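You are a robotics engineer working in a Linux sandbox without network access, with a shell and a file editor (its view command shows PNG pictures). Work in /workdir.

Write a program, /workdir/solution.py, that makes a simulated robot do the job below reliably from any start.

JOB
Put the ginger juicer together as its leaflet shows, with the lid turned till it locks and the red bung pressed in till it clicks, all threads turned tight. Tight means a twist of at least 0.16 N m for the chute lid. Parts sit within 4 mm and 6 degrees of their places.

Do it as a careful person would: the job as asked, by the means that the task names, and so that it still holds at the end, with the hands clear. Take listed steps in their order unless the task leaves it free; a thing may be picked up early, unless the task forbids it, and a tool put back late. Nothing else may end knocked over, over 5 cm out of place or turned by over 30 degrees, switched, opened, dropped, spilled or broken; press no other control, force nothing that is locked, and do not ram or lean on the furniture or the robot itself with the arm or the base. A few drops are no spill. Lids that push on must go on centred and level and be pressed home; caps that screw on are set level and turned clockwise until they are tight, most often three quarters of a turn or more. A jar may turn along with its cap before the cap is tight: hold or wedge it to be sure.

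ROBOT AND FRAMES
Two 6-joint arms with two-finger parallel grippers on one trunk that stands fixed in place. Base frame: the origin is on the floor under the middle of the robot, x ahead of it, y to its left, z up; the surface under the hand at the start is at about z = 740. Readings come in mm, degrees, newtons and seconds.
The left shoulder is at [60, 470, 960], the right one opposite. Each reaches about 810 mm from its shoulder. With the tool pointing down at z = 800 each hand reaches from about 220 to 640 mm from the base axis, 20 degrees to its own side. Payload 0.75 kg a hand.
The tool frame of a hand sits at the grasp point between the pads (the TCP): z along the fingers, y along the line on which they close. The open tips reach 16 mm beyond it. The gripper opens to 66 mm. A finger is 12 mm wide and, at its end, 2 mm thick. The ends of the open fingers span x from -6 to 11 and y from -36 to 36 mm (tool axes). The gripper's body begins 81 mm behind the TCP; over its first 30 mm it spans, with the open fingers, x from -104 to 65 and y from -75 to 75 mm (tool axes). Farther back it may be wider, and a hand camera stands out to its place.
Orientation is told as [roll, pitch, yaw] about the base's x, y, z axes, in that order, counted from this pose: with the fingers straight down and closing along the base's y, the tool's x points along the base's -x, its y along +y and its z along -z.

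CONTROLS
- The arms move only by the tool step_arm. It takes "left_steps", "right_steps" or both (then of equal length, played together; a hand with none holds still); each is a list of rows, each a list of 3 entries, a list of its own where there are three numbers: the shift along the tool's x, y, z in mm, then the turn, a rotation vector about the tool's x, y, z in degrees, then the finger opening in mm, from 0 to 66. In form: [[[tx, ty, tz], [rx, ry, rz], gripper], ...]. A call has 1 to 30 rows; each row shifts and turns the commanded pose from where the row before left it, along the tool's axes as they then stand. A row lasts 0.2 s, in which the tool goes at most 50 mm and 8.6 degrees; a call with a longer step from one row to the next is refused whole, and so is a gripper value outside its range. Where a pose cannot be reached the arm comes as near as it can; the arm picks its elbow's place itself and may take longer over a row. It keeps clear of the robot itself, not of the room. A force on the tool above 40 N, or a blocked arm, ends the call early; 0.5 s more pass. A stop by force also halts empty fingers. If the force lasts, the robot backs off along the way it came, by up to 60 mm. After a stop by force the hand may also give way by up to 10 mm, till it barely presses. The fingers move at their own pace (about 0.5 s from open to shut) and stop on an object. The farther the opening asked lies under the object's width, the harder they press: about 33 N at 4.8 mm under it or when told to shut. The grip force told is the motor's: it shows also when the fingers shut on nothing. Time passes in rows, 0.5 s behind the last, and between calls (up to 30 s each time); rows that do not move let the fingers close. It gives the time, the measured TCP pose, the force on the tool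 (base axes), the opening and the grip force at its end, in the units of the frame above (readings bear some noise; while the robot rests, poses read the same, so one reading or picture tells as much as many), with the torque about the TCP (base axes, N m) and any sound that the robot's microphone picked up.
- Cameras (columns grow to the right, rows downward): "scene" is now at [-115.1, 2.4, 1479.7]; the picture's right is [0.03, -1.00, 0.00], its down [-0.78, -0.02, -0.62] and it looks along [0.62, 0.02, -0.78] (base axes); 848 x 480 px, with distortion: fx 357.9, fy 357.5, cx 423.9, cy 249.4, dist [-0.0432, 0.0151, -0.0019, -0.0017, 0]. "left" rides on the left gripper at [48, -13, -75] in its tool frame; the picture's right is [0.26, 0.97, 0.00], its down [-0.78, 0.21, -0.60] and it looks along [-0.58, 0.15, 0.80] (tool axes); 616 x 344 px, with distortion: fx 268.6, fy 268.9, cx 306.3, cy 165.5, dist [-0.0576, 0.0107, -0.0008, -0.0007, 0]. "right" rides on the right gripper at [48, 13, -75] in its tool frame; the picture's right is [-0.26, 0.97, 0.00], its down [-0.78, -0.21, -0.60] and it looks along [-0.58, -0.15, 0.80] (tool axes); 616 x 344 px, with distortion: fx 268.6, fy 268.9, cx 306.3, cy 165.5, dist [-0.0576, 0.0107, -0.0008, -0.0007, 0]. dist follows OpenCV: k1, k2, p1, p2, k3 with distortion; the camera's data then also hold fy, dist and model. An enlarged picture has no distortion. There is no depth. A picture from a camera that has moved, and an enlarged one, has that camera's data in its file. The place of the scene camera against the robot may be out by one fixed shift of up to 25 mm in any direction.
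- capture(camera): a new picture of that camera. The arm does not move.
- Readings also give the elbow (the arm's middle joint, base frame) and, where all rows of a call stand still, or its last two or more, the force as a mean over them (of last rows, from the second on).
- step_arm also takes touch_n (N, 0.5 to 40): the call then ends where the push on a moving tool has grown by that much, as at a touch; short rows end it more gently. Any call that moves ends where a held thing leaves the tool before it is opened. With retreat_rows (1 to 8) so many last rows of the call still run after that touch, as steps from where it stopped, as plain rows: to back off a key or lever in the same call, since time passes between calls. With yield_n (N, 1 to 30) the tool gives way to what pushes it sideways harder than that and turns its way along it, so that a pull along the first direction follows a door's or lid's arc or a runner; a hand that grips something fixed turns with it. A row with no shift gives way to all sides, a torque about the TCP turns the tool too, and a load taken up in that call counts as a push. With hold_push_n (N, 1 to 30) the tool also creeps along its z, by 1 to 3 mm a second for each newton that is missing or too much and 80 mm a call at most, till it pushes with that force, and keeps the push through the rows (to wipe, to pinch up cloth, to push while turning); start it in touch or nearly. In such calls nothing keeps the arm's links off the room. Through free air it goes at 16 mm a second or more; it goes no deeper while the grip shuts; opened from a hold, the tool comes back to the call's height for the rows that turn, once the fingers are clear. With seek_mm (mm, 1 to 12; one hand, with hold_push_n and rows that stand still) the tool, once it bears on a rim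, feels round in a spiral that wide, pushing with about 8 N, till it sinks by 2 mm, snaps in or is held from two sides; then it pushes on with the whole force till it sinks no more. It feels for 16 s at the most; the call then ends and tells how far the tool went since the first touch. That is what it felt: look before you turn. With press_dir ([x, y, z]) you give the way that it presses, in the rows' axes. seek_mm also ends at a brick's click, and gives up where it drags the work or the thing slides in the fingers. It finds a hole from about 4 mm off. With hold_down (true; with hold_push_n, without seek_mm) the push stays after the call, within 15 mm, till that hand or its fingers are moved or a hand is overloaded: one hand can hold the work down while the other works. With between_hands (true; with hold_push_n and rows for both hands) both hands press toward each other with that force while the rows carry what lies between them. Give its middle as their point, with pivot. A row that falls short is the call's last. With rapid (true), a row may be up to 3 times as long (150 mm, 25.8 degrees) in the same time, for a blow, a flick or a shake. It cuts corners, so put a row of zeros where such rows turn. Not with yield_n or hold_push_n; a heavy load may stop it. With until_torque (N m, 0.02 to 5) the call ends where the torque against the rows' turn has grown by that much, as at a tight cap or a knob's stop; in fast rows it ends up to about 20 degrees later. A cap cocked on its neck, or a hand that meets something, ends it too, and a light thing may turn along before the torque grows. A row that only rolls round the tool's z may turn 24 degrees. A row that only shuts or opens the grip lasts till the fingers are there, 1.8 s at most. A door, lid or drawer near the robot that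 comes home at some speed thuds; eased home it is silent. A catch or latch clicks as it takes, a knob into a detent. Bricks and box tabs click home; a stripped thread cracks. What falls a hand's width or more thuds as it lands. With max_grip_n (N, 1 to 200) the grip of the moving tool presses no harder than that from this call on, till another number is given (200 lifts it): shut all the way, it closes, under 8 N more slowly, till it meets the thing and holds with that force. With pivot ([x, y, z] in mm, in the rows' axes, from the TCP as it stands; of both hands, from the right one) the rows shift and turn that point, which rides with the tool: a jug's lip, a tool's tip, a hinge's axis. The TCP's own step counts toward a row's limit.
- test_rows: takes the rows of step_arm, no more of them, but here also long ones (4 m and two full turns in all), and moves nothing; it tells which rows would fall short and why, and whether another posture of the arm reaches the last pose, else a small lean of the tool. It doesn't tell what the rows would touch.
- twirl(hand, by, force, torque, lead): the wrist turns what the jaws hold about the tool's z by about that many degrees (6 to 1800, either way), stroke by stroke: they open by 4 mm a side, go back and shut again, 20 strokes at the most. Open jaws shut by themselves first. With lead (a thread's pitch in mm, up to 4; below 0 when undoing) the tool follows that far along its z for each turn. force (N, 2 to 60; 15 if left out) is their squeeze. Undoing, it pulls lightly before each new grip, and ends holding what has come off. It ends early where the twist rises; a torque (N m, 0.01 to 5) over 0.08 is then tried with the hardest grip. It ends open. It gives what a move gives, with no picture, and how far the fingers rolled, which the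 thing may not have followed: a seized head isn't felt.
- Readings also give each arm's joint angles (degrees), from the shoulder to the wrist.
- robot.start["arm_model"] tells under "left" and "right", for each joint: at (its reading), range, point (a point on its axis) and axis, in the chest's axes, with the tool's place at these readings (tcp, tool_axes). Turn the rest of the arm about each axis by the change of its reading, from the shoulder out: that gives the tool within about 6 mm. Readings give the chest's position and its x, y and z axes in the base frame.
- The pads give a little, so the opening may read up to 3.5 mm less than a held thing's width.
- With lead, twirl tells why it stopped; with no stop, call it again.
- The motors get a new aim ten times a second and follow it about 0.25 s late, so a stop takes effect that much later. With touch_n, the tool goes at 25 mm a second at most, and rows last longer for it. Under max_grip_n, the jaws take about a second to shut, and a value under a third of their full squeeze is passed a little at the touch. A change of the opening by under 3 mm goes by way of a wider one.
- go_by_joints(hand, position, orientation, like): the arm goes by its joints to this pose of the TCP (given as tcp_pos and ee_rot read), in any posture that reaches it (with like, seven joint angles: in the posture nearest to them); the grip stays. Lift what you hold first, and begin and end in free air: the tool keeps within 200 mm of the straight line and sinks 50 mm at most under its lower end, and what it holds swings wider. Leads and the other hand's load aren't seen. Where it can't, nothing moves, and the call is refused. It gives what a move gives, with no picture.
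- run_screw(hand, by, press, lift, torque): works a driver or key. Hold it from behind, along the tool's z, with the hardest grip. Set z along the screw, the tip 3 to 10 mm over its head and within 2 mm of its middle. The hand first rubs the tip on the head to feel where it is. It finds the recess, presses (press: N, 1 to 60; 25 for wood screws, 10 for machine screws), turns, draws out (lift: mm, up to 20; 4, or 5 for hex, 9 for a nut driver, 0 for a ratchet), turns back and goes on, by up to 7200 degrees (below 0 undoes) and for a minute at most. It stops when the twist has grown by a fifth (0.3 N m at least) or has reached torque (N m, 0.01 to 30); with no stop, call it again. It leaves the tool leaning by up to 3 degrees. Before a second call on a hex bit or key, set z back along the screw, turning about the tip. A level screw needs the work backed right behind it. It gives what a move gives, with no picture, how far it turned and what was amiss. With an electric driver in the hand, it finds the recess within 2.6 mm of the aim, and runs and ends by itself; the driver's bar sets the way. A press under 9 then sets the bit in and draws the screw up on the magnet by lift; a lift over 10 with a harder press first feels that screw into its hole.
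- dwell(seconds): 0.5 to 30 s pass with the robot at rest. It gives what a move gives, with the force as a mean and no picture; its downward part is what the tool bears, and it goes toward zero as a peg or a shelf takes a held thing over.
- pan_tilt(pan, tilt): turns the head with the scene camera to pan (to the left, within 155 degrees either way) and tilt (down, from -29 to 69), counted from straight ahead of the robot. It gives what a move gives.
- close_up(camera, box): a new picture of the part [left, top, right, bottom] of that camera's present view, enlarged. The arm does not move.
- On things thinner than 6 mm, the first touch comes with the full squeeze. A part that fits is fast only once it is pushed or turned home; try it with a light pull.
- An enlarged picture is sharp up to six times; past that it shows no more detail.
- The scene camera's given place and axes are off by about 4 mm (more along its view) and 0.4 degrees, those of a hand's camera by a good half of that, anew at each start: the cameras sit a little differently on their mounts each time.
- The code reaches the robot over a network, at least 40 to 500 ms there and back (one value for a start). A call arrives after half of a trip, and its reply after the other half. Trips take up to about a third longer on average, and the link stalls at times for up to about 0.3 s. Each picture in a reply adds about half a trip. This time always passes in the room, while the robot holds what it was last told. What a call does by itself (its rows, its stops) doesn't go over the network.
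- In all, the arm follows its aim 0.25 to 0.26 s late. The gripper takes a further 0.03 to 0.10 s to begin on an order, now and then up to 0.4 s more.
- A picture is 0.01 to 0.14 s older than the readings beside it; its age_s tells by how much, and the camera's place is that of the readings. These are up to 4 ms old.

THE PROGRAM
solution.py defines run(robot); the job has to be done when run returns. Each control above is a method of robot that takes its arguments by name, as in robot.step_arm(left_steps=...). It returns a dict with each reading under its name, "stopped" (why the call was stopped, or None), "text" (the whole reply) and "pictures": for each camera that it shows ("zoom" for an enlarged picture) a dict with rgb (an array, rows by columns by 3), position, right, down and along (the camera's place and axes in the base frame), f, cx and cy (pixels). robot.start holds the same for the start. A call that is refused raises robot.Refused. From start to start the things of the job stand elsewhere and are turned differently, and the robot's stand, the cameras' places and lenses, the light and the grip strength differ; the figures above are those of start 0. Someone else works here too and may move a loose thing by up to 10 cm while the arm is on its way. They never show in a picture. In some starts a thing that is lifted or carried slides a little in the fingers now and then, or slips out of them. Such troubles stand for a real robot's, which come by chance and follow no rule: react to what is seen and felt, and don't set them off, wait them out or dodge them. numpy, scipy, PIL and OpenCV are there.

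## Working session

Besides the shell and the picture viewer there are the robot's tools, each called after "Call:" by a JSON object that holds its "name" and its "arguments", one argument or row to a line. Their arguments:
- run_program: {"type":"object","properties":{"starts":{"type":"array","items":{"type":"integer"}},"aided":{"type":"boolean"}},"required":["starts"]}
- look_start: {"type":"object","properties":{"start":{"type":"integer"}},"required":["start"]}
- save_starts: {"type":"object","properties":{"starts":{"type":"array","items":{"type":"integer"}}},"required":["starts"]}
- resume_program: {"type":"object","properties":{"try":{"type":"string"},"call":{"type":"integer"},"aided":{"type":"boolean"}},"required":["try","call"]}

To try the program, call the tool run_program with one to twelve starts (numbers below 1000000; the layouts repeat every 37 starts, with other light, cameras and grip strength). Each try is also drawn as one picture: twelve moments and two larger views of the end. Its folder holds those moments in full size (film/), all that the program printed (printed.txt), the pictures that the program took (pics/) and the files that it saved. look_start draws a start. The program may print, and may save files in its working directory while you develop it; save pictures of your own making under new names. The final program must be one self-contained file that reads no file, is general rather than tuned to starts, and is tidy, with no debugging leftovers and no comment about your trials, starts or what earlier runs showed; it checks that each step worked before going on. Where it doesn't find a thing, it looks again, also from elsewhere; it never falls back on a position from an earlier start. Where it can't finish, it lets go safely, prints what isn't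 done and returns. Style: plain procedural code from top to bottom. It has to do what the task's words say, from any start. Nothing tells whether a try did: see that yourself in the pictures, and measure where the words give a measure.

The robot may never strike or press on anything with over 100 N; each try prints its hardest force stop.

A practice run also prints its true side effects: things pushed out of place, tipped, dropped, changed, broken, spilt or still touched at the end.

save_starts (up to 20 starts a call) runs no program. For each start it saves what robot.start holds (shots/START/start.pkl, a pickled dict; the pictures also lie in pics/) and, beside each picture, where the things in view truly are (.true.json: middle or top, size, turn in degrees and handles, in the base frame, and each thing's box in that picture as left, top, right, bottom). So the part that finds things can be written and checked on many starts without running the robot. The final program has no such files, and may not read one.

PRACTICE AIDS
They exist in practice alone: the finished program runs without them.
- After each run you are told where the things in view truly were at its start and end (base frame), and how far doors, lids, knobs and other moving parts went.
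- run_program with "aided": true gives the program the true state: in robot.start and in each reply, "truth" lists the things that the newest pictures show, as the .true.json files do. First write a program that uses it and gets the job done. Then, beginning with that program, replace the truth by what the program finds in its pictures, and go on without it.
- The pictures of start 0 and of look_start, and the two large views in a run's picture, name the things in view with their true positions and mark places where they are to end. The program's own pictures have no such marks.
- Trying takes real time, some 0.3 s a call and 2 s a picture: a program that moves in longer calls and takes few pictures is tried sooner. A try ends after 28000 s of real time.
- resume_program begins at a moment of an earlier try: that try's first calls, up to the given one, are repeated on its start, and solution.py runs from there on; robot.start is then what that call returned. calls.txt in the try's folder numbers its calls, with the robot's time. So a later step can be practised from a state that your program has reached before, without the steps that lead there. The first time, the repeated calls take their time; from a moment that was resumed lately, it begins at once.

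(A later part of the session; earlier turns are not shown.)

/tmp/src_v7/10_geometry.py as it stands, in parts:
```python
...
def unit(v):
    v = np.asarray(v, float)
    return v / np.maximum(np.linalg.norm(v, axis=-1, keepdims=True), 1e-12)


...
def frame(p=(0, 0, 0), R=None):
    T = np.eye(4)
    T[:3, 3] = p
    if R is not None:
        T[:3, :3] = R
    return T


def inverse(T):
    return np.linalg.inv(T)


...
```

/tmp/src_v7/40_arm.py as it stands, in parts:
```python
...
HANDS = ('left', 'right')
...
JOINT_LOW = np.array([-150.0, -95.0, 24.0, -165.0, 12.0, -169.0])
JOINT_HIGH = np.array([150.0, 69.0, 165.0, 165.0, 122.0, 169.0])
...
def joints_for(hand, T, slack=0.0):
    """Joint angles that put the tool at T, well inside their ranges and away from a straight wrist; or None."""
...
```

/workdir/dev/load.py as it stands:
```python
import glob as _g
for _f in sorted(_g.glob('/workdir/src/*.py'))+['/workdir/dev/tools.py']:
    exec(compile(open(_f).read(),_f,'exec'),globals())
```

View /tmp/w/v1026.png

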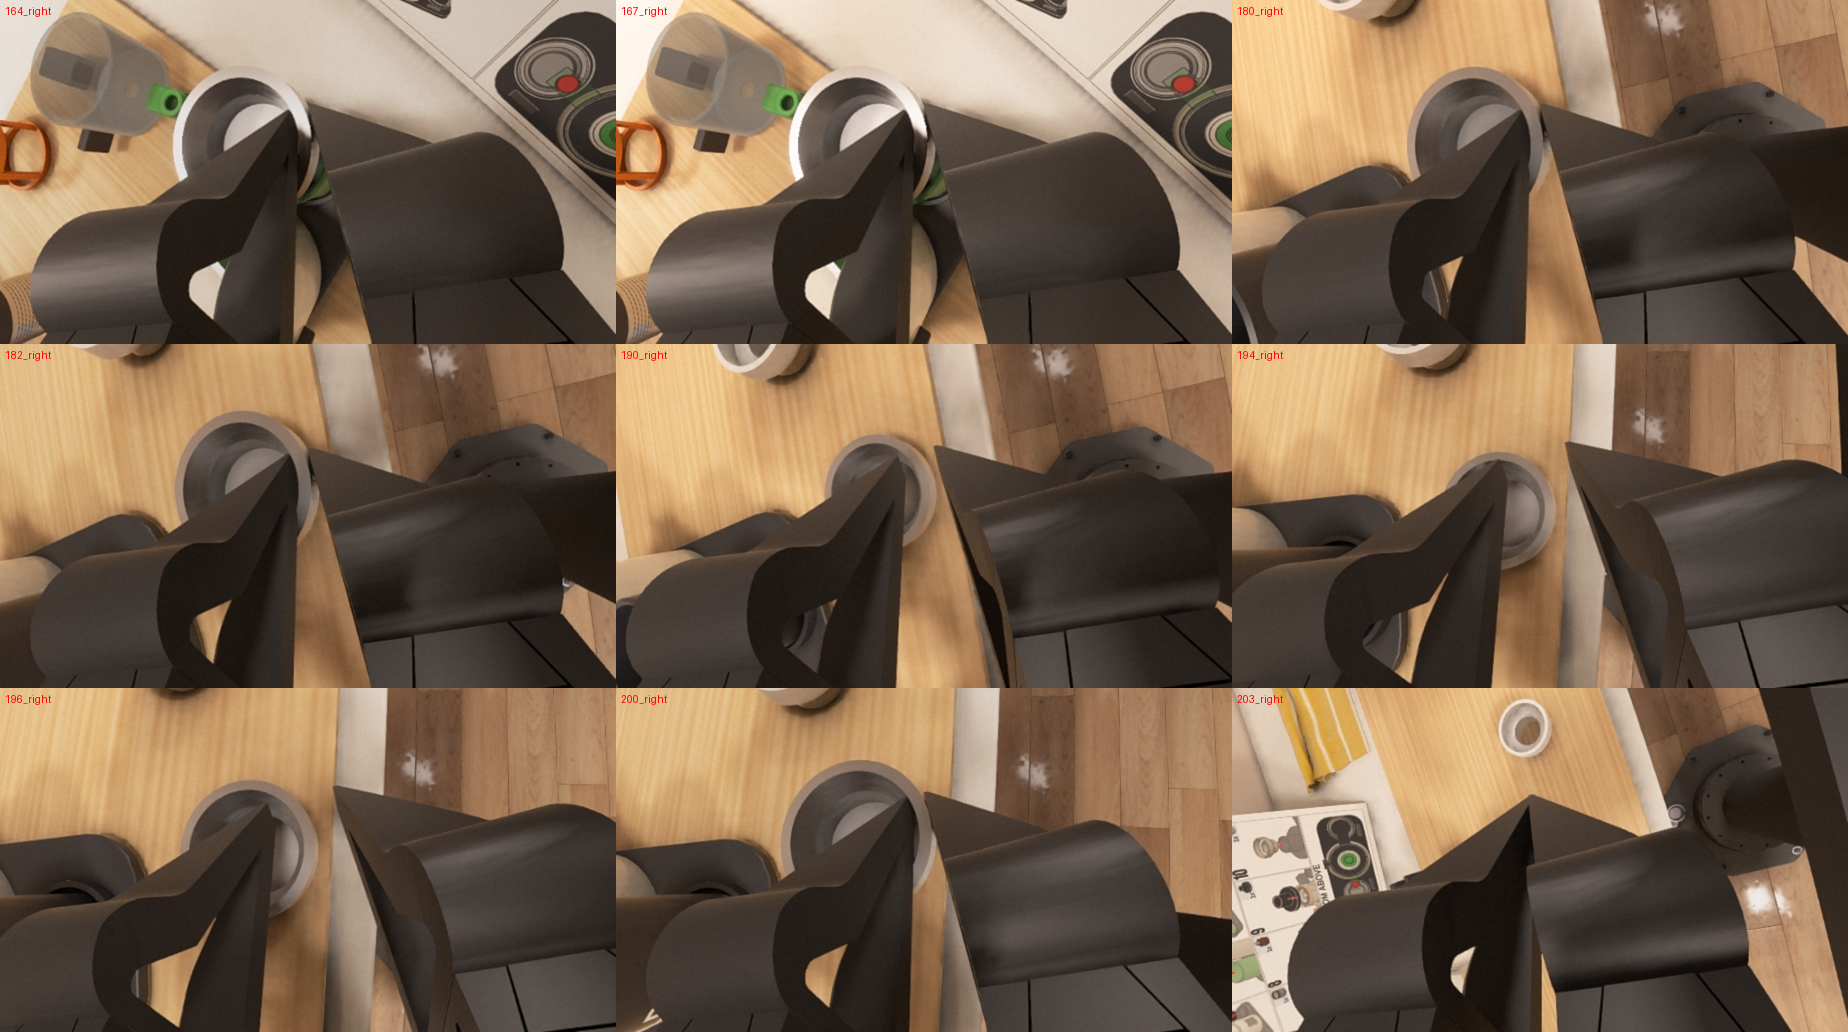

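```bash
cd /workdir; cat src/40_arm.py src/70_planning.py; cat dev/driver.py; cat dev/res.sh; ls dev
```

```text
# ---------------------------------------------------------------- the arms

HANDS = ('left', 'right')
TOOL_DOWN = np.diag([-1.0, 1.0, -1.0])
SHOULDER = {'left': np.array([60.0, 470.0, 960.0]), 'right': np.array([60.0, -470.0, 960.0])}
UPPER_ARM, FOREARM, HAND_LENGTH, CRANK = 305.9, 300.0, 199.8, 11.31
JOINT_LOW = np.array([-150.0, -95.0, 24.0, -165.0, 12.0, -169.0])
JOINT_HIGH = np.array([150.0, 69.0, 165.0, 165.0, 122.0, 169.0])


def about_y(degrees):
    c, s = np.cos(np.radians(degrees)), np.sin(np.radians(degrees))
    return np.array([[c, 0, s], [0, 1, 0], [-s, 0, c]])


def about_z(degrees):
    c, s = np.cos(np.radians(degrees)), np.sin(np.radians(degrees))
    return np.array([[c, -s, 0], [s, c, 0], [0, 0, 1]])


def links(hand, q):
    """Frames of the upper arm, the forearm, the wrist and the tool; z runs along each."""
    upper = frame(SHOULDER[hand], about_z(q[0]) @ about_y(q[1] + CRANK))
    fore = frame(upper[:3, 3] + UPPER_ARM * upper[:3, 2], about_z(q[0]) @ about_y(q[1] + q[2]) @ about_z(q[3]))
    wrist = frame(fore[:3, 3] + FOREARM * fore[:3, 2], fore[:3, :3] @ about_y(q[4]))
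    return upper, fore, wrist, frame(wrist[:3, 3] + HAND_LENGTH * wrist[:3, 2], wrist[:3, :3] @ about_z(q[5]))


def tool_at(hand, q):
    return links(hand, q)[3]


def joints_for(hand, T, slack=0.0):
    """Joint angles that put the tool at T, well inside their ranges and away from a straight wrist; or None."""
    x, y, z = T[:3, 3] - HAND_LENGTH * T[:3, 2] - SHOULDER[hand]
    bend = (x * x + y * y + z * z - UPPER_ARM ** 2 - FOREARM ** 2) / (2 * UPPER_ARM * FOREARM)
    if abs(bend) >= 1:
        return None
    bend = np.arccos(bend)
    lean = np.arctan2(np.hypot(x, y), z) - np.arctan2(FOREARM * np.sin(bend), UPPER_ARM + FOREARM * np.cos(bend))
    azimuth = np.degrees(np.arctan2(y, x))
    W = (about_z(azimuth) @ about_y(np.degrees(lean + bend))).T @ T[:3, :3]
    q = np.r_[azimuth, np.degrees(lean) - CRANK, np.degrees(bend) + CRANK,
              np.degrees([np.arctan2(W[1, 2], W[0, 2]), np.arccos(np.clip(W[2, 2], -1, 1)), np.arctan2(W[2, 1], -W[2, 0])])]
    return q if (q > JOINT_LOW - slack).all() and (q < JOINT_HIGH + slack).all() else None


def jacobian(hand, q):
    """How the tool shifts (mm) and turns (degrees) for a degree of each joint."""
    upper, fore, wrist, tool = links(hand, q)
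    axes = np.array([UP, upper[:3, 1], upper[:3, 1], fore[:3, 2], wrist[:3, 1], tool[:3, 2]])
    centres = np.array([upper[:3, 3], upper[:3, 3], fore[:3, 3], wrist[:3, 3], wrist[:3, 3], tool[:3, 3]])
    return np.vstack([np.radians(np.cross(axes, tool[:3, 3] - centres)).T, axes.T])


def read_pose(reply, hand):
    R = Rotation.from_euler('xyz', reply[hand + '_ee_rot'], degrees=True).as_matrix()
    return frame(reply[hand + '_tcp_pos'], R @ TOOL_DOWN)



# ---------------------------------------------------------------- choosing grasps

TILTS = (-80, -73, -68, -62, -57, -50, -40, -30, -15, 0, 12, 22, 30, 37, 44, 50, 57, 62, 68, 73, 80)
AZIMUTHS = range(0, 360, 15)


def grasp_on(grip, azimuth, tilt):
    """The tool's pose in a part's frame; a positive tilt brings the hand's camera over the part."""
    radius, height, _, end = grip
    R = about_z(azimuth) @ about_y(tilt) @ TOOL_DOWN
    along_wall = -(tilt + 6) ** 3 / 20000 if radius else 0
    return frame([0, 0, height], np.diag([1, end, end])) @ frame(about_z(azimuth) @ [along_wall, radius, 0] - R @ PAD, R)


def way_off(tool, grip, T):
    """The direction in which open fingers leave a part that is at T: upward, but straight back out of one that lies on its side."""
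    return -tool[:3, 2] if grip[0] and grip[3] * T[2, 2] < 0.7 else way_out(tool)


def opening_for(grip, letting_go=False):
    return min(WIDEST, grip[2] + (9 if letting_go else 20))


@functools.cache
def grasps_of(name):
    """All ways to hold a part, by grip, tilt and azimuth: the grips, the tool's poses, and what speaks against each."""
    grips = [(side * grip[0],) + grip[1:] for grip in PARTS[name]['grips'] for side in ((-1, 1) if grip[0] else (1,))]
    poses = np.array([[[grasp_on(grip, azimuth, tilt) for azimuth in AZIMUTHS] for tilt in TILTS] for grip in grips])
    costs = np.full(poses.shape[:3], np.inf)
    for g, t, a in np.ndindex(costs.shape):
        pinched, tilt = grips[g][0] != 0, TILTS[t]
        if a and name != 'bowl':
            costs[g, t, a] = costs[g, t, 0]
        elif abs(tilt) < 60 or not pinched:
            if gap_to(SHAPES[name], apply(poses[g, t, a], hand_points(opening_for(grips[g]))[1])).min() > 5:
                costs[g, t, a] = ((tilt - 30) / 40) ** 2 + (tilt / 60) ** 4 + pinched * (1.5 * (grips[0][0] == 0) + (tilt / 48) ** 6)
    return grips, poses, costs


def stance(job, arm, tree, T, width, retreat, least=2.5, slack=0.0):
    """What speaks against having the fingers at T and drawing them back from there, and the joints for T."""
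    q = joints_to(arm, T, slack)
    high = None if q is None else joints_to(arm, raised(T, 1, retreat), slack)
    if high is None or np.abs(high - q).max() > 40:
        return np.inf, np.zeros(6)
    ends, body = hand_points(width)
    tips = clearance(job, tree, apply(T, ends), 12.0)
    rest = clearance(job, tree, np.vstack([apply(T, body), forearm_points(arm['hand'], q)]), 30.0) if tips > least else 0
    if rest < 7:
        return np.inf, q
    spare = np.min([q - JOINT_LOW, JOINT_HIGH - q, high - JOINT_LOW, JOINT_HIGH - high], axis=0)
    cramp = (np.maximum(1 - spare / [20, 8, 22, 30, 20, 10], 0) ** 2).sum()
    return 2.5 * cramp + 2 * (1 - tips / 12) ** 2 + 4 * (1 - rest / 30) ** 2 + 0.3 * abs(q[3]) / 90, q


def stances(job, arm, tree, name, T, rise=45, letting_go=False):
    """For all ways to hold a part that is at T: the cost of the arm's stance, and its joints."""
    grips, poses, own = grasps_of(name)
    costs, joints, tools = np.full(own.shape, np.inf), np.zeros(own.shape + (6,)), T @ poses
    wrists = tools[..., :3, 3] - HAND_LENGTH * tools[..., :3, 2] - SHOULDER[arm['hand']]
    hopeful = (tools[..., 2, 2] < -0.15) & (np.abs(tools[..., 2, 1]) < 0.6) & (np.linalg.norm(wrists, axis=-1) < 630)
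    for g, t, a in np.argwhere(hopeful & (own < np.inf)):
        tool = tools[g, t, a]
        cost, joints[g, t, a] = stance(job, arm, tree, tool, opening_for(grips[g], letting_go), rise * way_off(tool, grips[g], T))
        costs[g, t, a] = cost + 3 * tool[2, 1] ** 2
    return costs, joints


def swing_cost(turned):
    return (turned[..., 3] / 140) ** 4 + (turned[..., 5] / 200) ** 4


def spin_fits(job, name, spins, on_seat):
    """With which of these turns about its own axis a part can be left: the bowl has a lug, the auger a hexagon."""
    spins, thing = np.asarray(spins), job['things'][name]
    if name == 'bowl':
        return spins == 0
    if name != 'auger' or not on_seat:
        return np.ones(spins.shape, bool)
    if thing.get('keyed') and not thing['misfits']:
        return spins % 60 == 0
    return (np.abs(wrap(6 * (spins[..., None] - thing.get('misfits', [])[-2:]))) > 6 * 14).all(-1)


def best_move(job, arm, name, taking, leaving, on_seat):
    """The best pairing of a stance for taking a part with one for leaving it."""
    grips, poses, own = grasps_of(name)
    costs = (own + taking[0])[..., None] + leaving[0][:, :, None, :] + swing_cost(taking[1][:, :, :, None] - leaving[1][:, :, None, :])
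    costs = np.where(spin_fits(job, name, -np.subtract.outer(AZIMUTHS, AZIMUTHS), on_seat), costs, np.inf)
    g, t, a, b = np.unravel_index(costs.argmin(), costs.shape)
    return dict(cost=costs.min(), arm=arm, grip=grips[g], grasp=poses[g, t, a], release=poses[g, t, b])


def seat_of(job, name):
    """Where a part belongs now: on the axis of the part that takes it; the auger also has to meet the shaft."""
    base, into = job['things']['base']['T'], PARTS[name]['into']
    T = base @ frame(PARTS[name]['seat'])
    if name == 'bung':
        T[:3, 3] = apply(job['things'][into]['T'], PARTS[name]['seat'] - PARTS[into]['seat'])
    elif into != 'base':
        axis = job['things'][into]['T']
        mouth = apply(axis, [0, 0, T[2, 3] + PARTS[name]['entry'] - axis[2, 3]])[:2]
        T[:2, 3] += (mouth - T[:2, 3]) * (0.4 if name == 'auger' else 1)
    return T


def rise_from_seat(name):
    return PARTS[name]['entry'] + 18 - PARTS[name]['fall']


def free_spots(job, name, lying, count):
    """Poses on the board, between the arms, in which a part can be left to be taken anew; the best come first."""
    board, form = job['things']['board']['T'], SHAPES[name]
    grid = np.stack(np.meshgrid(*[np.arange(-half + 30, half - 29, 12) for half in BOARD_HALF], [12.0]), -1)
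    places = apply(board, grid.reshape(-1, 3))
    others = cKDTree(surface(others_than(job, name))[:, :2])
    farthest = np.max([np.linalg.norm((places - at)[:, :2], axis=1) for at in SHOULDER.values()], axis=0)
    standing = [(about_z(yaw), places) for yaw in (range(0, 360, 45) if name == 'bowl' else (0,))]
    spots = []
    for R, origins in lying_poses(job, name, places, 30) if lying else standing:
        points = form['skin'][:, :3] @ R.T
        low = points[points[:, 2] < points[:, 2].min() + 6]
        rim, foot = (p[ConvexHull(p[:, :2], qhull_options='QJ').vertices] for p in (points, low))
        rim = np.vstack([rim[::1 + len(rim) // 24], points[::len(points) // 12]])
        room = others.query((origins[:, None] + rim)[..., :2], distance_upper_bound=60)[0].min(1)
        on_board = (np.abs(apply(inverse(board), origins[:, None] + foot)[..., :2]) < BOARD_HALF - 6).all((1, 2))
        merit = np.where(on_board & (room > 14), 2.5 * np.minimum(room, 50) - np.maximum(farthest, 560), -np.inf)
        for rank in range(count):
            if merit.max() > -np.inf:
                spots.append((merit.max() - 100 * rank, frame(origins[merit.argmax()], R)))
                merit[np.linalg.norm(places - places[merit.argmax()], axis=1) < 55] = -np.inf
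    return [T for _, T in sorted(spots, key=lambda spot: -spot[0])]


def shunning(tried, name, T, found):
    """Stances at T, made dearer where the hand's pose is like one of those that were tried in vain."""
    apart = [np.linalg.norm((T @ grasps_of(name)[1] - pose)[..., :3, :] / [0.6, 0.6, 0.6, 25], axis=(-2, -1)) for pose in tried]
    return found[0] + 2.0 * sum(np.exp(-distance ** 2) for distance in apart), found[1]


def plan_move(job, name, to_seat):
    """The next move for a part: to its seat, or to a spot from which it gets there more easily."""
    arms, tree, T = job['arms'].values(), obstacles(job, name), job['things'][name]['T']
    seat = raised(seat_of(job, name), PARTS[name]['fall'])
    leaving = [stances(job, arm, tree, name, seat, rise_from_seat(name), True) for arm in arms]
    goals = [([shunning(job['brought'][name][1:], name, seat, found) for found in leaving], None, 0.0)]

    def cheapest(here, goals):
        moves = [dict(best_move(job, arm, name, *pair, spot is None), spot=spot, onward=onward)
                 for there, spot, onward in goals for arm, *pair in zip(arms, here, there)]
        moves = [dict(move, cost=move['cost'] * (1 if move['spot'] is None else 0.5) + move['onward']) for move in moves]
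        return min(moves, key=lambda move: move['cost'])

    taking = [shunning(job['tried'][name], name, T, stances(job, arm, tree, name, T)) for arm in arms]
    best, enough = cheapest(taking, goals) if to_seat else dict(cost=np.inf), 4.5
    for lying in (False, True) if T[2, 2] < 0.7 else (False,):
        for spot in free_spots(job, name, lying, 3 if lying or name == 'bowl' else 6):
            if best['cost'] < enough:
                break
            there = [stances(job, arm, tree, name, spot) for arm in arms]
            goal = (there, spot, cheapest(there, goals if lying else goals[:1])['cost'] + 2.0)
            best, enough = min(best, cheapest(taking, [goal]), key=lambda move: move['cost']), enough + 0.2
            if not lying and goal[2] < np.inf:
                goals.append(goal)
    return best


def best_spin(job, arm, spot, spins=range(0, 360, 5)):
    """The turn about its own axis with which the held part is best left on a spot (None for its seat), and its cost."""
    name = arm['held']
    T, rise = (raised(seat_of(job, name), PARTS[name]['fall']), rise_from_seat(name)) if spot is None else (spot, 30)
    tree, options = obstacles(job, name), [(np.inf, 0)]
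    for spin in itertools.compress(spins, spin_fits(job, name, spins, spot is None)):
        tool = T @ frame(R=about_z(spin)) @ arm['grasp']
        cost, q = stance(job, arm, tree, tool, opening_for(arm['grip'], True), rise * way_off(tool, arm['grip'], T), 1.0, 3.0)
        options.append((cost + 3 * tool[2, 1] ** 2 + swing_cost(q - arm['q']), spin))
    return min(options)
exec(open('/workdir/dev/harness.py').read())
dev_run=run
def run(robot): dev_run(robot)
#!/bin/bash
# res.sh RUN START CALL : driver that resumes from a saved state
printf "STATE='/workdir/runs/%s_start%s/state%03d.pkl'\n" $1 $2 $3 > /workdir/solution.py; cat /workdir/dev/driver.py >> /workdir/solution.py
__pycache__
build.sh
calib1.pkl
calib1.py
calib2.py
calib3.py
colour_stats.py
devlib.py
driver.py
dump_surveys.py
early.py
ed.py
err_model.py
finger_fit.py
gbj.py
hand_data.py
hand_fit.pkl
hand_fit.py
harness.py
held_stats.py
jl.py
likeness_stats.py
lint.py
load.py
looks.py
margins.py
margins2.py
mosaics.py
par.json
pics.py
plain.py
plan_all.py
plan_fast.py
plan_lid.py
plan_pinch.py
pr.sh
pshapes.py
res.sh
servo1.py
servo2.py
servo3.py
shape_fit.py
show_raw.py
show_vs.py
showlog.py
st.py
sum.sh
test_survey.py
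tools.py
truthjob.py
```

```bash
cd /workdir; grep -n -E "^(BOARD_Z|TABLE_Z|DECK_X|DECK_Z|BOARD_HALF|PAD|WIDEST)" -r src; sed -n '/^PARTS/,/^}/p' src/20_shapes.py; grep -l -E "left the tool|not in the hand" runs/*/printed.txt | wc -l; ls runs | wc -l
```

```text
src/20_shapes.py:5:TABLE_Z, BOARD_Z = 740.0, 752.0
src/20_shapes.py:6:DECK_X, DECK_Z = 192.0, 843.0
src/20_shapes.py:7:BOARD_HALF = np.array([379.7, 167.3])
src/20_shapes.py:97:WIDEST = 66.0
src/20_shapes.py:98:PAD = np.array([3.9, 0.0, 12.0])
PARTS = {
    'juice cup': part((-RING_X, 0, 9.4), 8, 'base', CUP_GRIPS),
    'pulp cup': part((RING_X, 0, 9.4), 8, 'base', CUP_GRIPS),
    'sieve': part((-RING_X, 0, 67.4), 14, 'juice cup', [(0, 20.5, 58.2, 1), (27, 20.5, 4.2, 1), (0, 6, 47.0, -1)], fall=2),
    'bowl': part((0, 0, 100), 25, 'base', [(42.7, 54.5, 3.7, 1)]),
    'bung': part((-77.3, 0, 132.1), 2, 'bowl', [(0, 17, 20.8, 1), (0, 13, 20.8, -1)], sinks=6.3),
    'cage': part((0, 0, 105.2), 56, 'bowl', [(37.4, 45, 4.7, 1), (37.4, 4, 4.7, -1)], fall=19),
    'strainer': part((0, 0, 105.2), 56, 'cage', [(32, 50.5, 3.3, 1), (30, 4.5, 4.5, -1)], fall=12),
    'auger': part((0, 0, 105.2), 56, 'strainer', [(0, 49, 16.0, 1), (0, 12, 46.0, -1)], fall=4),
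    'lid': part((0, 0, 156), 6, 'bowl', [(0, 40, 48.6, 1), (47.3, 5, 3.6, -1)], sinks=3.0),
    'hopper': part((0, 0, 189), 17, 'lid', [(0, 27, 59.0, 1), (27.7, 27.5, 3.7, 1), (0, 7, 37.6, -1)]),
    'pusher': part((0, 0, 165), 56, 'hopper', [(0, 65, 24.0, 1), (0, 24, 28.4, -1)], fall=2),
}
30
183
```

```bash
cd /tmp/w; export OMP_NUM_THREADS=1 OPENBLAS_NUM_THREADS=1; cat /workdir/src/60_looking.py | sed -n 1,60p; cat /workdir/dev/harness.py | head -120; cat /workdir/runs/051_start1026/pics/164_right.json
```

```text
# ---------------------------------------------------------------- looking with a hand's camera

def calibrate_camera(arm, reply):
    """Find where the camera sits on the hand, from the outline of the fingers in its picture."""
    view = view_of(reply['pictures'][arm['hand']])
    view['T'] = arm['nominal'] = inverse(read_pose(reply, arm['hand'])) @ view['T']
    fit([view], finger_bodies(np.eye(4), arm['width'], FINGER_ENDS), [freedom([view], view['T'][:3, 3], 2.3, 0.2)], guesses=60)
    arm['camera'], arm['views'] = view['T'], [view]


def hand_view(job, arm):
    view = view_of(job['robot'].capture(camera=arm['hand'])['pictures'][arm['hand']])
    take_readings(arm, view['T'] @ inverse(arm['nominal']))
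    T = true_pose(arm)
    view['T'], view['screens'] = T @ arm['camera'], finger_bodies(T, arm['width'], FINGER_SCREENS)
    if arm['held']:
        job['things'][arm['held']]['T'] = T @ inverse(arm['grasp'])
    return view


def middle_of(thing):
    return apply(thing['T'], thing['shape']['middle'])


def carried_by(job, name):
    """A thing and all the mounted parts that ride on it."""
    return [name] + [n for rider in job['mounted'] if PARTS[rider]['into'] == name for n in carried_by(job, rider)]


def under(name):
    """The things that a mounted part rides on, each with how far it may have slid since the last look (mm)."""
    into = PARTS[name]['into']
    return {'base': 0.3} if into == 'base' else {into: 0.9 if into == 'bowl' else 0.4, **under(into)}


def play(job, name, mm):
    """The freedom of a thing that may be off by about so many mm, staying on what it rests on."""
    thing = job['things'][name]
    members = [job['things'][n] for n in carried_by(job, name)]
    degrees = np.degrees(mm / thing['shape']['reach'])
    spin = {'board': degrees, 'base': degrees, 'bowl': 2.7 * degrees, 'auger': degrees}.get(name, 0.01)
    if name in job['mounted'] or thing['T'][2, 2] > 0.9995:
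        lean = min(0.5 * mm, 0.4) if name in job['mounted'] else 0.02
        return freedom(members, thing['T'][:3, 3], [mm, mm, lean], [lean, lean, spin], thing['T'][:3, :3])
    return freedom(members, middle_of(thing), mm, [degrees, degrees, spin], thing['T'][:3, :3])


def scene_view(job, centre, size):
    """An enlarged picture from the head's camera that spans about so many mm around a point."""
    wide = job['scene']
    pixel, depth = project(wide, centre)
    height, width = wide['image'].shape[:2]
    half = np.clip(size * wide['f'][0] / depth[0] / height, 1 / 6, 1) * np.array([width, height]) / 2
    middle = np.clip(pixel[0], half, [width, height] - half)
    view = view_of(job['robot'].close_up(camera='scene', box=np.r_[middle - half, middle + half].tolist())['pictures']['zoom'])
    view['T'] = job['scene shift'] @ view['T']
    view['screens'] = [body for arm in job['arms'].values() for body in arm_bodies(arm)]
    return view
import sys, re, traceback, shutil; sys.path.insert(0,'/workdir/dev')
exec(open(globals().get('LOAD','/workdir/dev/load.py')).read()); exec(open('/workdir/dev/truthjob.py').read())
from devlib import Log
JOB={}
def call_no(): return len(JOB['robot'].log)-1+JOB.get('call0',0)
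def say(*a):
    with open('said.txt','a') as f: print(f"[{call_no()}]",*a,file=f)
def latest_truth(n=2):
    return {KEY[t['name']]:t for _,k,r in JOB['robot'].log[-n:] for t in r.get('truth',[]) if t['name'] in KEY}
def centre_of(n,T): return apply(JOB.get('fix',np.eye(4))@T,np.array([0,0,SHAPES[n]['skin'][:,2].max()/2])-np.array(OFFS.get(n,[0,0,0.])))
def report_look(job,arm,views,seen,rig):
    k=call_no(); th=job['things']
    names=[n for n in seen if n!='all']
    for i,view in enumerate(views):
        img=overlay(view,[th[n] for n in names],scale=924/view['image'].shape[1])
        Image.fromarray(img[:516]).save(f'look{k-len(views)+1+i:03d}.jpg',quality=85)
    tr=latest_truth(); msg=''
    for n in names:
        if n in tr and (n==arm['held'] or n==job.get('focus')):
            msg+=f" {n}: e {(centre_of(n,th[n]['T'])-tr[n]['centre']).round(1)} tilt {angle_between(th[n]['T'][:3,2],UP):.1f}/{tr[n]['tilt']} foot {tr[n]['foot_top_z'][0]}"
    say('look',arm['hand'][0],' '.join(f"{n[:5]}={a:.2f}/{b}" for n,(a,b) in seen.items() if b>15),'shift',rig['shift'].round(1),msg)
def report_survey(job,view):
    tr=latest_truth(14); th=job['things']
    if 'fix' not in job and 'base' in tr and 'base' in th:
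        E=np.array([np.array(tr[n]['centre'])-centre_of(n,th[n]['T']) for n in th if n in tr and n not in('board',)])
        job['fix']=frame(np.median(E,axis=0)*[1,1,0])
    Image.fromarray(overlay(view,list(th.values()))).save(f'survey{call_no():03d}.jpg',quality=85)
    say('SURVEY missing',[n for n in SEARCH_ORDER if n not in th],'fix',job.get('fix',np.eye(4))[:2,3],
        ' '.join(f"{n}:e{np.linalg.norm(centre_of(n,t['T'])-tr[n]['centre']):.0f}" for n,t in th.items() if n in tr and n!='board' and np.linalg.norm(centre_of(n,t['T'])-tr[n]['centre'])>3))
def report_plan(job,name,m):
    job['focus']=name; g=m['grasp']
    say('PLAN',name,m['arm']['hand'],m['grip'],'tilt',round(np.degrees(np.arctan2(g[2,0],-g[2,2]))),'cost',round(m['cost'],1),'' if m['spot'] is None else f"relay {m['spot'][:3,3].round()} {m['spot'][2,2]:.1f}")
def checkpoint(job,action,arguments):
    if os.path.exists(f'state{call_no():03d}.pkl') and action is fetch: return
    d={a:b for a,b in job.items() if a not in('robot','things','cands','hints')}; d['things']={n:{a:b for a,b in t.items() if a!='shape'} for n,t in job['things'].items()}
    slim=lambda v:{**{a:b for a,b in v.items() if a!='layers'},'image':np.zeros(v['image'].shape[:2]+(0,)),'screens':[]}
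    d['scene']=slim(d['scene']); d['arms']={h:dict(a,views=[slim(a['views'][0])]) for h,a in d['arms'].items()}
    pickle.dump(d,open(f'state{call_no():03d}.pkl','wb')); say('STEP',action.__name__,[a for a in arguments if not isinstance(a,dict)],round(time.process_time()))
def load_state(path):
    d=pickle.load(open(path,'rb'))
    for n,t in d['things'].items(): t['shape']=SHAPES[n.replace('junk ','')]
    return d
def restore(robot,path):
    JOB.update(load_state(path)); JOB['robot']=Log(robot); JOB['call0']=int(re.search(r'state(\d+)',path)[1])
    for h,a in JOB['arms'].items(): a['joints']=a.get('joints',robot.start.get(h+'_joint angles'))
    return JOB
def start_no(): return int(os.getcwd().split('start')[-1].split('_')[0])
def tr_line(*names):
    t=latest_truth(); return ' '.join(f"{n}:{t[n]['centre']} y{t[n]['yaw']:.0f} t{t[n]['tilt']} {t[n]['foot_top_z']}" for n in names if n in t)
def last_text(n=1):
    return [l for l in JOB['robot'].log[-n][2]['text'].splitlines() if not re.match(r'(time|left_|right_|chest|head|.* joints allow)',l)][:3]
def last_force(h):
    r=[r for n,k,r in JOB['robot'].log if h+'_ft_force' in r][-1]; return r[h+'_ft_force'],r[h+'_ft_torque']
real_run=run
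def run(robot):
    try:
        if globals().get('STATE'):
            job=restore(robot,STATE); job['lifted'] or prepare(job); assemble(job); clear_hands(job); print('left',steps_left(job))
        else: real_run(Log(robot))
    except Exception: traceback.print_exc(file=sys.stdout)
    finally:
        if 'robot' in JOB: JOB['robot'].save(); print(JOB['sounds'])
_ls=load_state
def load_state(path):
    d=_ls(path); d.setdefault('lifted',{k[1] for k in d.get('tries',[]) if len(k)==3}); d.setdefault('lid_turn',0.0); d.setdefault('slid',0.0); d.setdefault('pinches',0); d.setdefault('hints',[]); d.setdefault('tried',collections.defaultdict(list)); d.setdefault('brought',collections.defaultdict(list)); return d
if globals().get('DROPS'):
    real_travel=travel; real_hunt=hunt
    def travel(job,arm,goal):
        n=arm['held']; rng=np.random.default_rng([start_no(),list(PARTS).index(n) if n in PARTS else 0])
        if n in DROPS and n not in job.setdefault('dropped',set()) and goal is not None and rng.random()<DROPS[n]:
            job['dropped'].add(n)
            rows=rows_through(arm['hand'],route(job,arm,goal)[0]); k=max(1,int(rng.uniform(0.1,0.85)*len(rows)))
            drive(job,arm,rows[:k]); at=true_pose(arm)[:3,3].round()
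            arm['opening']=min(arm['width']+10,66); drive(job,arm,rows[k:k+1] or rows[-1:]); set_fingers(job,arm,0)
            raise Trouble(f'INJECTED DROP of {n} at {at}')
        return real_travel(job,arm,goal)
    real_assemble=assemble
    def assemble(job):
        for _ in range(4):
            real_assemble(job)
            left=steps_left(job)
            if not left or left[0][1] in('bowl','lid'): return
            n=left[0][1]; say('GIVEN UP',n); print('GIVEN UP',n)
            for arm in job['arms'].values():
                if arm['held']: attempt(job,put,arm,False)
            if n in job['things']: job['things']['junk '+n]=job['things'][n]
            job['things'][n]=dict(shape=SHAPES[n],T=seat_of(job,n)); job['mounted'].append(n); job['fastened'].append(n); job.setdefault('phantom',set()).add(n)
    real_has_gone=has_gone
    def has_gone(job,view,name): return name not in job.get('phantom',()) and real_has_gone(job,view,name)
{"position": [637.9, -74.1, 961.9], "right": [0.6245, -0.7518, -0.2119], "down": [-0.7748, -0.6306, -0.0456], "along": [-0.0994, 0.1926, -0.9763], "f": 268.6, "cx": 306.3, "cy": 165.5, "fy": 268.9, "dist": [-0.0576, 0.0107, -0.0008, -0.0007, 0], "model": "radial", "age_s": 0.037}
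```

```bash
cd /workdir/runs; grep -E "left the tool|not in the hand|out of reach" */printed.txt | cut -c1-170 | grep -v "^0[0-2]" | head -90
```

```text
031_start2/printed.txt:[411] TROUBLE a straight move is out of reach ['5.96 times; it has an f, cx and cy of its own']
031_start2/printed.txt:Trying again: a straight move is out of reach
032_start10/printed.txt:[62] TROUBLE the juice cup is not in the hand ['taken']
032_start10/printed.txt:Trying again: the juice cup is not in the hand
032_start3/printed.txt:[486] stroke 341 69 0.0 ([12.3, -6.1, 3.8], [-0.01, 0.25, -0.07]) ['stopped in row 22 (left hand): the held thing left the tool; the commanded pose
032_start3/printed.txt:[494] stroke 410 74 0.0 ([6.8, -2.8, 1.5], [0.04, 0.31, -0.14]) ['stopped in row 23 (left hand): the held thing left the tool; the commanded pose i
032_start3/printed.txt:[502] stroke 484 87 0.0 ([18.9, -7.6, 3.2], [-0.04, 0.26, -0.15]) ['stopped in row 28 (left hand): the held thing left the tool; the commanded pose
032_start3/printed.txt:[569] stroke 991 82 0.0 ([15.2, -7.1, 4.1], [-0.03, 0.23, -0.18]) ['stopped in row 26 (left hand): the held thing left the tool; the commanded pose
032_start30/printed.txt:[270] TROUBLE the auger is not in the hand ['5.97 times; it has an f, cx and cy of its own']
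032_start30/printed.txt:Trying again: the auger is not in the hand
036_start5/printed.txt:Stepping back: a straight move is out of reach
036_start5/printed.txt:Stepping back: a straight move is out of reach
036_start5/printed.txt:Stepping back: a pose is out of reach
036_start5/printed.txt:Stepping back: a move was stopped: stopped in row 9 (left hand): the held thing left the tool; the commanded pose is now the measured one
036_start8/printed.txt:Stepping back: a straight move is out of reach
037_start1/printed.txt:[271] TROUBLE a move was stopped: stopped in row 8 (right hand): the held thing left the tool; the commanded pose is now the measured one ['stopped
037_start1/printed.txt:Stepping back: a move was stopped: stopped in row 8 (right hand): the held thing left the tool; the commanded pose is now the measured one
037_start1/printed.txt:[318] TROUBLE the auger is not in the hand ['taken']
037_start1/printed.txt:Stepping back: the auger is not in the hand
037_start28/printed.txt:[378] TROUBLE a pose is out of reach ['5.30 times; it has an f, cx and cy of its own']
037_start28/printed.txt:Stepping back: a pose is out of reach
037_start6/printed.txt:[430] TROUBLE the pusher is not in the hand ['5.70 times; it has an f, cx and cy of its own']
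037_start6/printed.txt:Stepping back: the pusher is not in the hand
040_start17/printed.txt:Stepping back: a move was stopped: stopped in row 9 (left hand): the held thing left the tool; the commanded pose is now the measured one
040_start24/printed.txt:Stepping back: a pose is out of reach
040_start25/printed.txt:Stepping back: a straight move is out of reach
040_start26/printed.txt:Stepping back: the bowl is not in the hand
040_start26/printed.txt:Stepping back: the cage is not in the hand
040_start9/printed.txt:Stepping back: a move was stopped: stopped in row 8 (left hand): the held thing left the tool; the commanded pose is now the measured one
042_start20/printed.txt:Stepping back: a move was stopped: stopped in row 9 (left hand): the held thing left the tool; the commanded pose is now the measured one
042_start34/printed.txt:Stepping back: the juice cup is not in the hand
044_start111/printed.txt:Stepping back: the strainer is not in the hand
044_start115/printed.txt:Stepping back: a move was stopped: stopped in row 13 (right hand): the held thing left the tool; the commanded pose is now the measured one
044_start117/printed.txt:Stepping back: a move was stopped: stopped in row 8 (right hand): the held thing left the tool; the commanded pose is now the measured one
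044_start138/printed.txt:Stepping back: a straight move is out of reach
044_start138/printed.txt:Stepping back: a pose is out of reach
044_start143/printed.txt:Stepping back: a move was stopped: stopped in row 9 (left hand): the held thing left the tool; the commanded pose is now the measured one
044_start143/printed.txt:Stepping back: the strainer is not in the hand
045_start115/printed.txt:Stepping back: the pusher is not in the hand
045_start61/printed.txt:Stepping back: a move was stopped: stopped in row 9 (right hand): the held thing left the tool; the commanded pose is now the measured one
045_start66/printed.txt:Stepping back: the bowl is not in the hand
046_start150/printed.txt:Stepping back: a straight move is out of reach
046_start156/printed.txt:Stepping back: a move was stopped: stopped in row 8 (left hand): the held thing left the tool; the commanded pose is now the measured one
046_start159/printed.txt:Stepping back: a move was stopped: stopped in row 9 (left hand): the held thing left the tool; the commanded pose is now the measured one
049_start1000/printed.txt:Stepping back: a move was stopped: stopped in row 8 (right hand): the held thing left the tool; the commanded pose is now the measured one
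049_start1010/printed.txt:Stepping back: the auger is not in the hand
050_start1013/printed.txt:Stepping back: a straight move is out of reach
050_start1013/printed.txt:Stepping back: a pose is out of reach
050_start1013/printed.txt:Stepping back: a pose is out of reach
050_start1013/printed.txt:Stepping back: a straight move is out of reach
050_start1016/printed.txt:Stepping back: the sieve is not in the hand
050_start1019/printed.txt:Stepping back: a move was stopped: stopped in row 1 (right hand): the held thing left the tool; the commanded pose is now the measured one
051_start1026/printed.txt:Stepping back: a pose is out of reach
051_start1026/printed.txt:Stepping back: a move was stopped: stopped in row 17 (right hand): the held thing left the tool; the commanded pose is now the measured one
051_start1031/printed.txt:Stepping back: a move was stopped: stopped in row 8 (right hand): the held thing left the tool; the commanded pose is now the measured one
051_start1032/printed.txt:Stepping back: a move was stopped: stopped in row 11 (right hand): the held thing left the tool; the commanded pose is now the measured one
```

```bash
cd /tmp/w; export OMP_NUM_THREADS=1 OPENBLAS_NUM_THREADS=1; cat > qof.py <<'E'
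import sys,json,glob,os
exec(open('/workdir/dev/load.py').read())
np.set_printoptions(precision=1,suppress=True,linewidth=200)
def nominal(hand):
    s=-1 if hand=='left' else 1
    R=np.column_stack([unit([-s*0.26,0.97,0]),unit([-0.78,-s*0.21,-0.60]),unit([-0.58,-s*0.15,0.80])])
    U,_,V=np.linalg.svd(R); return frame([48,s*13,-75],U@V)
def poses(run,lo=0,hi=999):
    out=[]
    for p in sorted(glob.glob(f'/workdir/runs/{run}/pics/*.json')):
        n=os.path.basename(p)[:-5]
        if '.true' in n: continue
        k,hand=n.split('_')
        if hand not in HANDS or not lo<=int(k)<=hi: continue
        j=json.load(open(p)); R=np.column_stack([j['right'],j['down'],j['along']]); U,_,V=np.linalg.svd(R)
        T=frame(j['position'],U@V)@inverse(nominal(hand))
        out.append((n,T,joints_for(hand,T,200)))
    return out
if __name__=='__main__':
    for n,T,q in poses(sys.argv[1],int(sys.argv[2]),int(sys.argv[3])):
        print(n,T[:3,3],q, '' if q is None else np.minimum(q-JOINT_LOW,JOINT_HIGH-q).min().round(1))
E
python qof.py 051_start1026 150 205; echo; python qof.py 050_start1013 60 150; awk '{printf "%s:%s:%s  ", $1,$2,$4} NR%8==0 {print ""}' /workdir/runs/050_start1013/calls.txt | sed -n 8,24p
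```

```text
154_right [ 301.9 -116.9  814.9] [ 68.4  47.7  74.1 -28.5  92.5 -36.5] 21.3
156_right [ 302.2 -116.8  792.9] [ 68.4  50.1  74.1 -28.6  90.2 -35.3] 18.9
161_right [ 301.2 -117.1  807.7] [ 68.4  48.6  73.9 -28.3  92.1 -36.2] 20.4
164_right [632.6 -53.4 874.5] [ 32.   58.8  38.6  20.4  45.7 152.2] 10.2
167_right [632.7 -53.4 874.4] [ 32.   58.8  38.6  20.4  45.7 152.2] 10.2
180_right [ 301.9 -103.7  798.4] [ 66.7  49.7  70.6 -22.7  90.4 -19.1] 19.3
182_right [ 301.8 -105.1  785.2] [ 66.9  50.9  71.3 -23.4  88.8 -17.4] 18.1
186_right [ 301.7 -105.4  778.4] [ 67.   51.6  71.5 -23.6  87.9 -17. ] 17.4
190_right [ 295.7 -104.7  809.6] [ 67.6  47.9  72.1 -23.1  91.1 -17.8] 21.1
194_right [ 303.1 -114.1  816.2] [ 67.3  49.6  69.9 -25.9  96.1 -35.3] 19.4
196_right [ 303.2 -114.4  792.4] [ 67.3  52.2  69.7 -25.9  93.9 -33.8] 16.8
200_right [ 302.4 -115.   807.5] [ 67.4  50.6  69.9 -26.   95.5 -34.7] 18.4
203_right [ 333.2 -101.3  987.1] [ 62.9  38.1  52.8 -24.  112.6 -23.9] 9.4

063_right [ 348.6 -269.2  853.9] [ 18.8  17.4 115.1  33.3  62.   60.4] 49.9
066_right [560.6 -21.6 857.5] [ 39.8  57.7  38.8   8.1  57.5 160. ] 9.0
069_right [560.5 -21.7 856.5] [ 39.8  57.8  38.8   8.1  57.4 160. ] 9.0
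083_right [547.4 -30.5 855.8] [  44.9   67.    18.7   -9.5   77.8 -151. ] -5.3
086_right [547.  -30.7 853.8] [  44.9   66.8   19.4   -9.5   77.3 -150.9] -4.6
089_right [547.  -30.7 853.9] [  44.9   66.8   19.4   -9.5   77.4 -150.9] -4.6
092_right [546.9 -30.7 854. ] [  44.9   66.7   19.6   -9.5   77.3 -150.9] -4.4
104_right [ 483.8 -158.5  848.7] [  38.6   33.1   83.8   -7.8   50.5 -155.7] 13.3
106_right [ 483.4 -159.1  835.4] [  38.6   36.4   80.2   -7.3   54.8 -156.3] 12.7
109_right [ 483.2 -160.2  829.2] [  38.5   36.9   80.6   -7.3   54.1 -156.3] 12.7
113_right [ 483.1 -160.8  859.6] [  38.4   34.4   78.6   -7.    58.9 -156.7] 12.3
118_right [ 496.6 -149.3  861.4] [ 30.2  30.7  89.2  26.3  40.5 129.8] 28.5
120_right [ 495.4 -147.6  837.8] [ 30.4  33.1  90.2  28.5  37.5 126.8] 25.5
125_right [ 494.6 -148.3  851.7] [ 30.2  31.6  89.6  27.6  39.8 127.7] 27.8
127_right [561.1 -24.3 858.4] [ 39.   58.5  37.1  10.3  59.6 158.4] 10.5
130_right [562.7 -22.8 847.6] [ 39.4  66.4  22.5   8.2  69.6 161.1] -1.5
133_right [562.2 -23.6 845. ] [ 39.4  66.6  22.3   8.2  69.9 161.1] -1.7
135_right [562.  -23.7 844.6] [ 39.4  66.6  22.4   8.2  69.8 161.1] -1.6
138_right [561.5 -23.6 844. ] [ 39.4  66.5  22.8   8.1  69.6 161.1] -1.2
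57:150.0:capture  58:151.3:step_arm  59:158.4:step_arm  60:160.2:step_arm  61:160.5:close_up  62:160.9:close_up  63:161.4:close_up  64:161.8:close_up  
65:162.3:close_up  66:162.7:close_up  67:173.3:step_arm  68:180.0:step_arm  69:180.2:capture  70:180.7:close_up  71:182.0:step_arm  72:182.2:capture  
73:182.7:close_up  74:184.3:capture  75:184.7:close_up  76:186.1:step_arm  77:186.4:capture  78:194.2:step_arm  79:196.6:step_arm  80:196.8:close_up  
81:197.3:close_up  82:197.8:close_up  83:198.3:close_up  84:198.7:close_up  85:199.2:close_up  86:207.6:step_arm  87:207.8:capture  88:209.6:step_arm  
89:210.0:capture  90:211.2:go_by_joints  91:212.2:go_by_joints  92:212.5:capture  93:213.8:step_arm  94:215.0:step_arm  95:216.7:step_arm  96:217.0:capture  
97:217.4:close_up  98:226.8:step_arm  99:233.1:step_arm  100:233.4:capture  101:235.0:step_arm  102:235.3:capture  103:237.1:step_arm  104:238.2:step_arm  
105:240.3:step_arm  106:240.5:capture  107:244.2:step_arm  108:244.4:capture  109:244.8:close_up  110:246.6:step_arm  111:246.9:capture  112:247.3:close_up  
113:248.6:step_arm  114:248.9:capture  115:249.3:close_up  116:250.7:capture  117:251.1:close_up  118:252.4:step_arm  119:252.7:capture  120:254.4:step_arm  
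121:261.9:step_arm  122:263.9:step_arm  123:264.2:close_up  124:264.7:close_up  125:265.1:close_up  126:265.6:close_up  127:266.0:close_up  128:266.5:close_up  
129:276.2:step_arm  130:282.7:step_arm  131:283.0:capture  132:283.4:close_up  133:284.8:step_arm  134:285.1:capture  135:286.3:step_arm  136:293.8:step_arm  
137:296.2:step_arm  138:296.5:close_up  139:297.0:close_up  140:297.4:close_up  141:297.9:close_up  142:298.3:close_up  143:298.7:close_up  144:306.6:step_arm  
145:306.9:capture  146:308.3:step_arm  147:308.6:capture  148:309.9:go_by_joints  149:310.9:go_by_joints  150:311.1:capture  151:312.5:step_arm  152:314.0:step_arm  
153:315.8:step_arm  154:316.1:capture  155:316.5:close_up  156:321.0:step_arm  157:321.3:capture  158:322.9:step_arm  159:323.2:capture  160:325.0:step_arm  
161:326.2:step_arm  162:328.2:step_arm  163:328.5:capture  164:336.1:step_arm  165:336.4:capture  166:336.8:close_up  167:338.3:step_arm  168:338.6:capture  
169:339.0:close_up  170:340.4:go_by_joints  171:341.8:step_arm  172:342.8:go_by_joints  173:343.8:go_by_joints  174:344.1:capture  175:345.4:step_arm  176:347.3:step_arm  
177:349.3:step_arm  178:349.6:capture  179:350.0:close_up  180:360.0:step_arm  181:361.2:step_arm  182:361.4:capture  183:363.0:step_arm  184:363.3:capture  
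185:364.4:go_by_joints  186:365.8:step_arm  187:367.5:step_arm  188:369.5:step_arm  189:369.8:capture  190:376.7:step_arm  191:377.0:capture  192:377.4:close_up  
```

```bash
cd /workdir/runs; grep -E "INJECTED|GIVEN UP" */printed.txt | grep -v TROUBLE | cut -c1-130 | sed 's/printed.txt:Stepping back: INJECTED DROP of//' | head -150; grep -l "Not done" */printed.txt | tr '\n' ' '
```

```text
046_start148/ bowl at [526.  86. 968.]
046_start148/ bung at [ 381. -124.  849.]
046_start148/ auger at [366. 213. 847.]
046_start148/ pusher at [422. -62. 920.]
046_start149/ juice cup at [ 524. -471. 1060.]
046_start149/ pulp cup at [ 399. -213. 1010.]
046_start149/ sieve at [507.  26. 931.]
046_start149/printed.txt:GIVEN UP sieve
046_start149/ bowl at [550. 128. 988.]
046_start149/ bung at [ 452. -333.  972.]
046_start149/ strainer at [ 374.   19. 1010.]
046_start149/ lid at [ 557. -395.  965.]
046_start150/ juice cup at [467.  34. 969.]
046_start150/ sieve at [ 486. -362.  970.]
046_start150/ bowl at [ 564.  238. 1004.]
046_start150/ pusher at [ 462.  -97. 1052.]
046_start151/ pulp cup at [484. 122. 975.]
046_start151/ sieve at [435. -68. 923.]
046_start151/printed.txt:GIVEN UP sieve
046_start151/ strainer at [ 444.  147. 1006.]
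046_start152/ strainer at [ 428.  165. 1049.]
046_start152/ lid at [ 589. -132. 1029.]
046_start153/ sieve at [591. 217. 929.]
046_start153/printed.txt:GIVEN UP sieve
046_start153/ lid at [ 452. -106.  848.]
046_start153/ hopper at [ 435.   57. 1059.]
046_start155/ pusher at [ 484.   23. 1121.]
046_start155/printed.txt:GIVEN UP pusher
046_start156/ juice cup at [426.  -0. 936.]
046_start156/ pulp cup at [ 545. -236.  999.]
046_start156/ bowl at [ 495.  501. 1008.]
046_start158/ pulp cup at [ 430. -145. 1130.]
046_start158/ cage at [ 381.  119. 1008.]
046_start158/printed.txt:GIVEN UP cage
046_start158/ auger at [ 468.  103. 1029.]
046_start158/printed.txt:GIVEN UP auger
046_start158/ lid at [ 533. -248. 1001.]
046_start158/ hopper at [ 478. -302. 1047.]
046_start158/printed.txt:GIVEN UP juice cup
046_start158/printed.txt:GIVEN UP pulp cup
046_start159/ bowl at [539. 231. 957.]
046_start159/ bung at [505. -66. 951.]
046_start159/printed.txt:GIVEN UP bung
046_start159/ cage at [ 402.  468. 1010.]
046_start159/ strainer at [ 327.  288. 1001.]
046_start159/ lid at [ 539. -213.  847.]
028_start0/printed.txt 028_start2/printed.txt 028_start7/printed.txt 032_start22/printed.txt 032_start30/printed.txt 034_start22/printed.txt 037_start6/printed.txt 037_start9/printed.txt 040_start20/printed.txt 040_start24/printed.txt 044_start115/printed.txt 045_start102/printed.txt 045_start61/printed.txt 046_start156/printed.txt 046_start158/printed.txt 051_start1026/printed.txt 
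```

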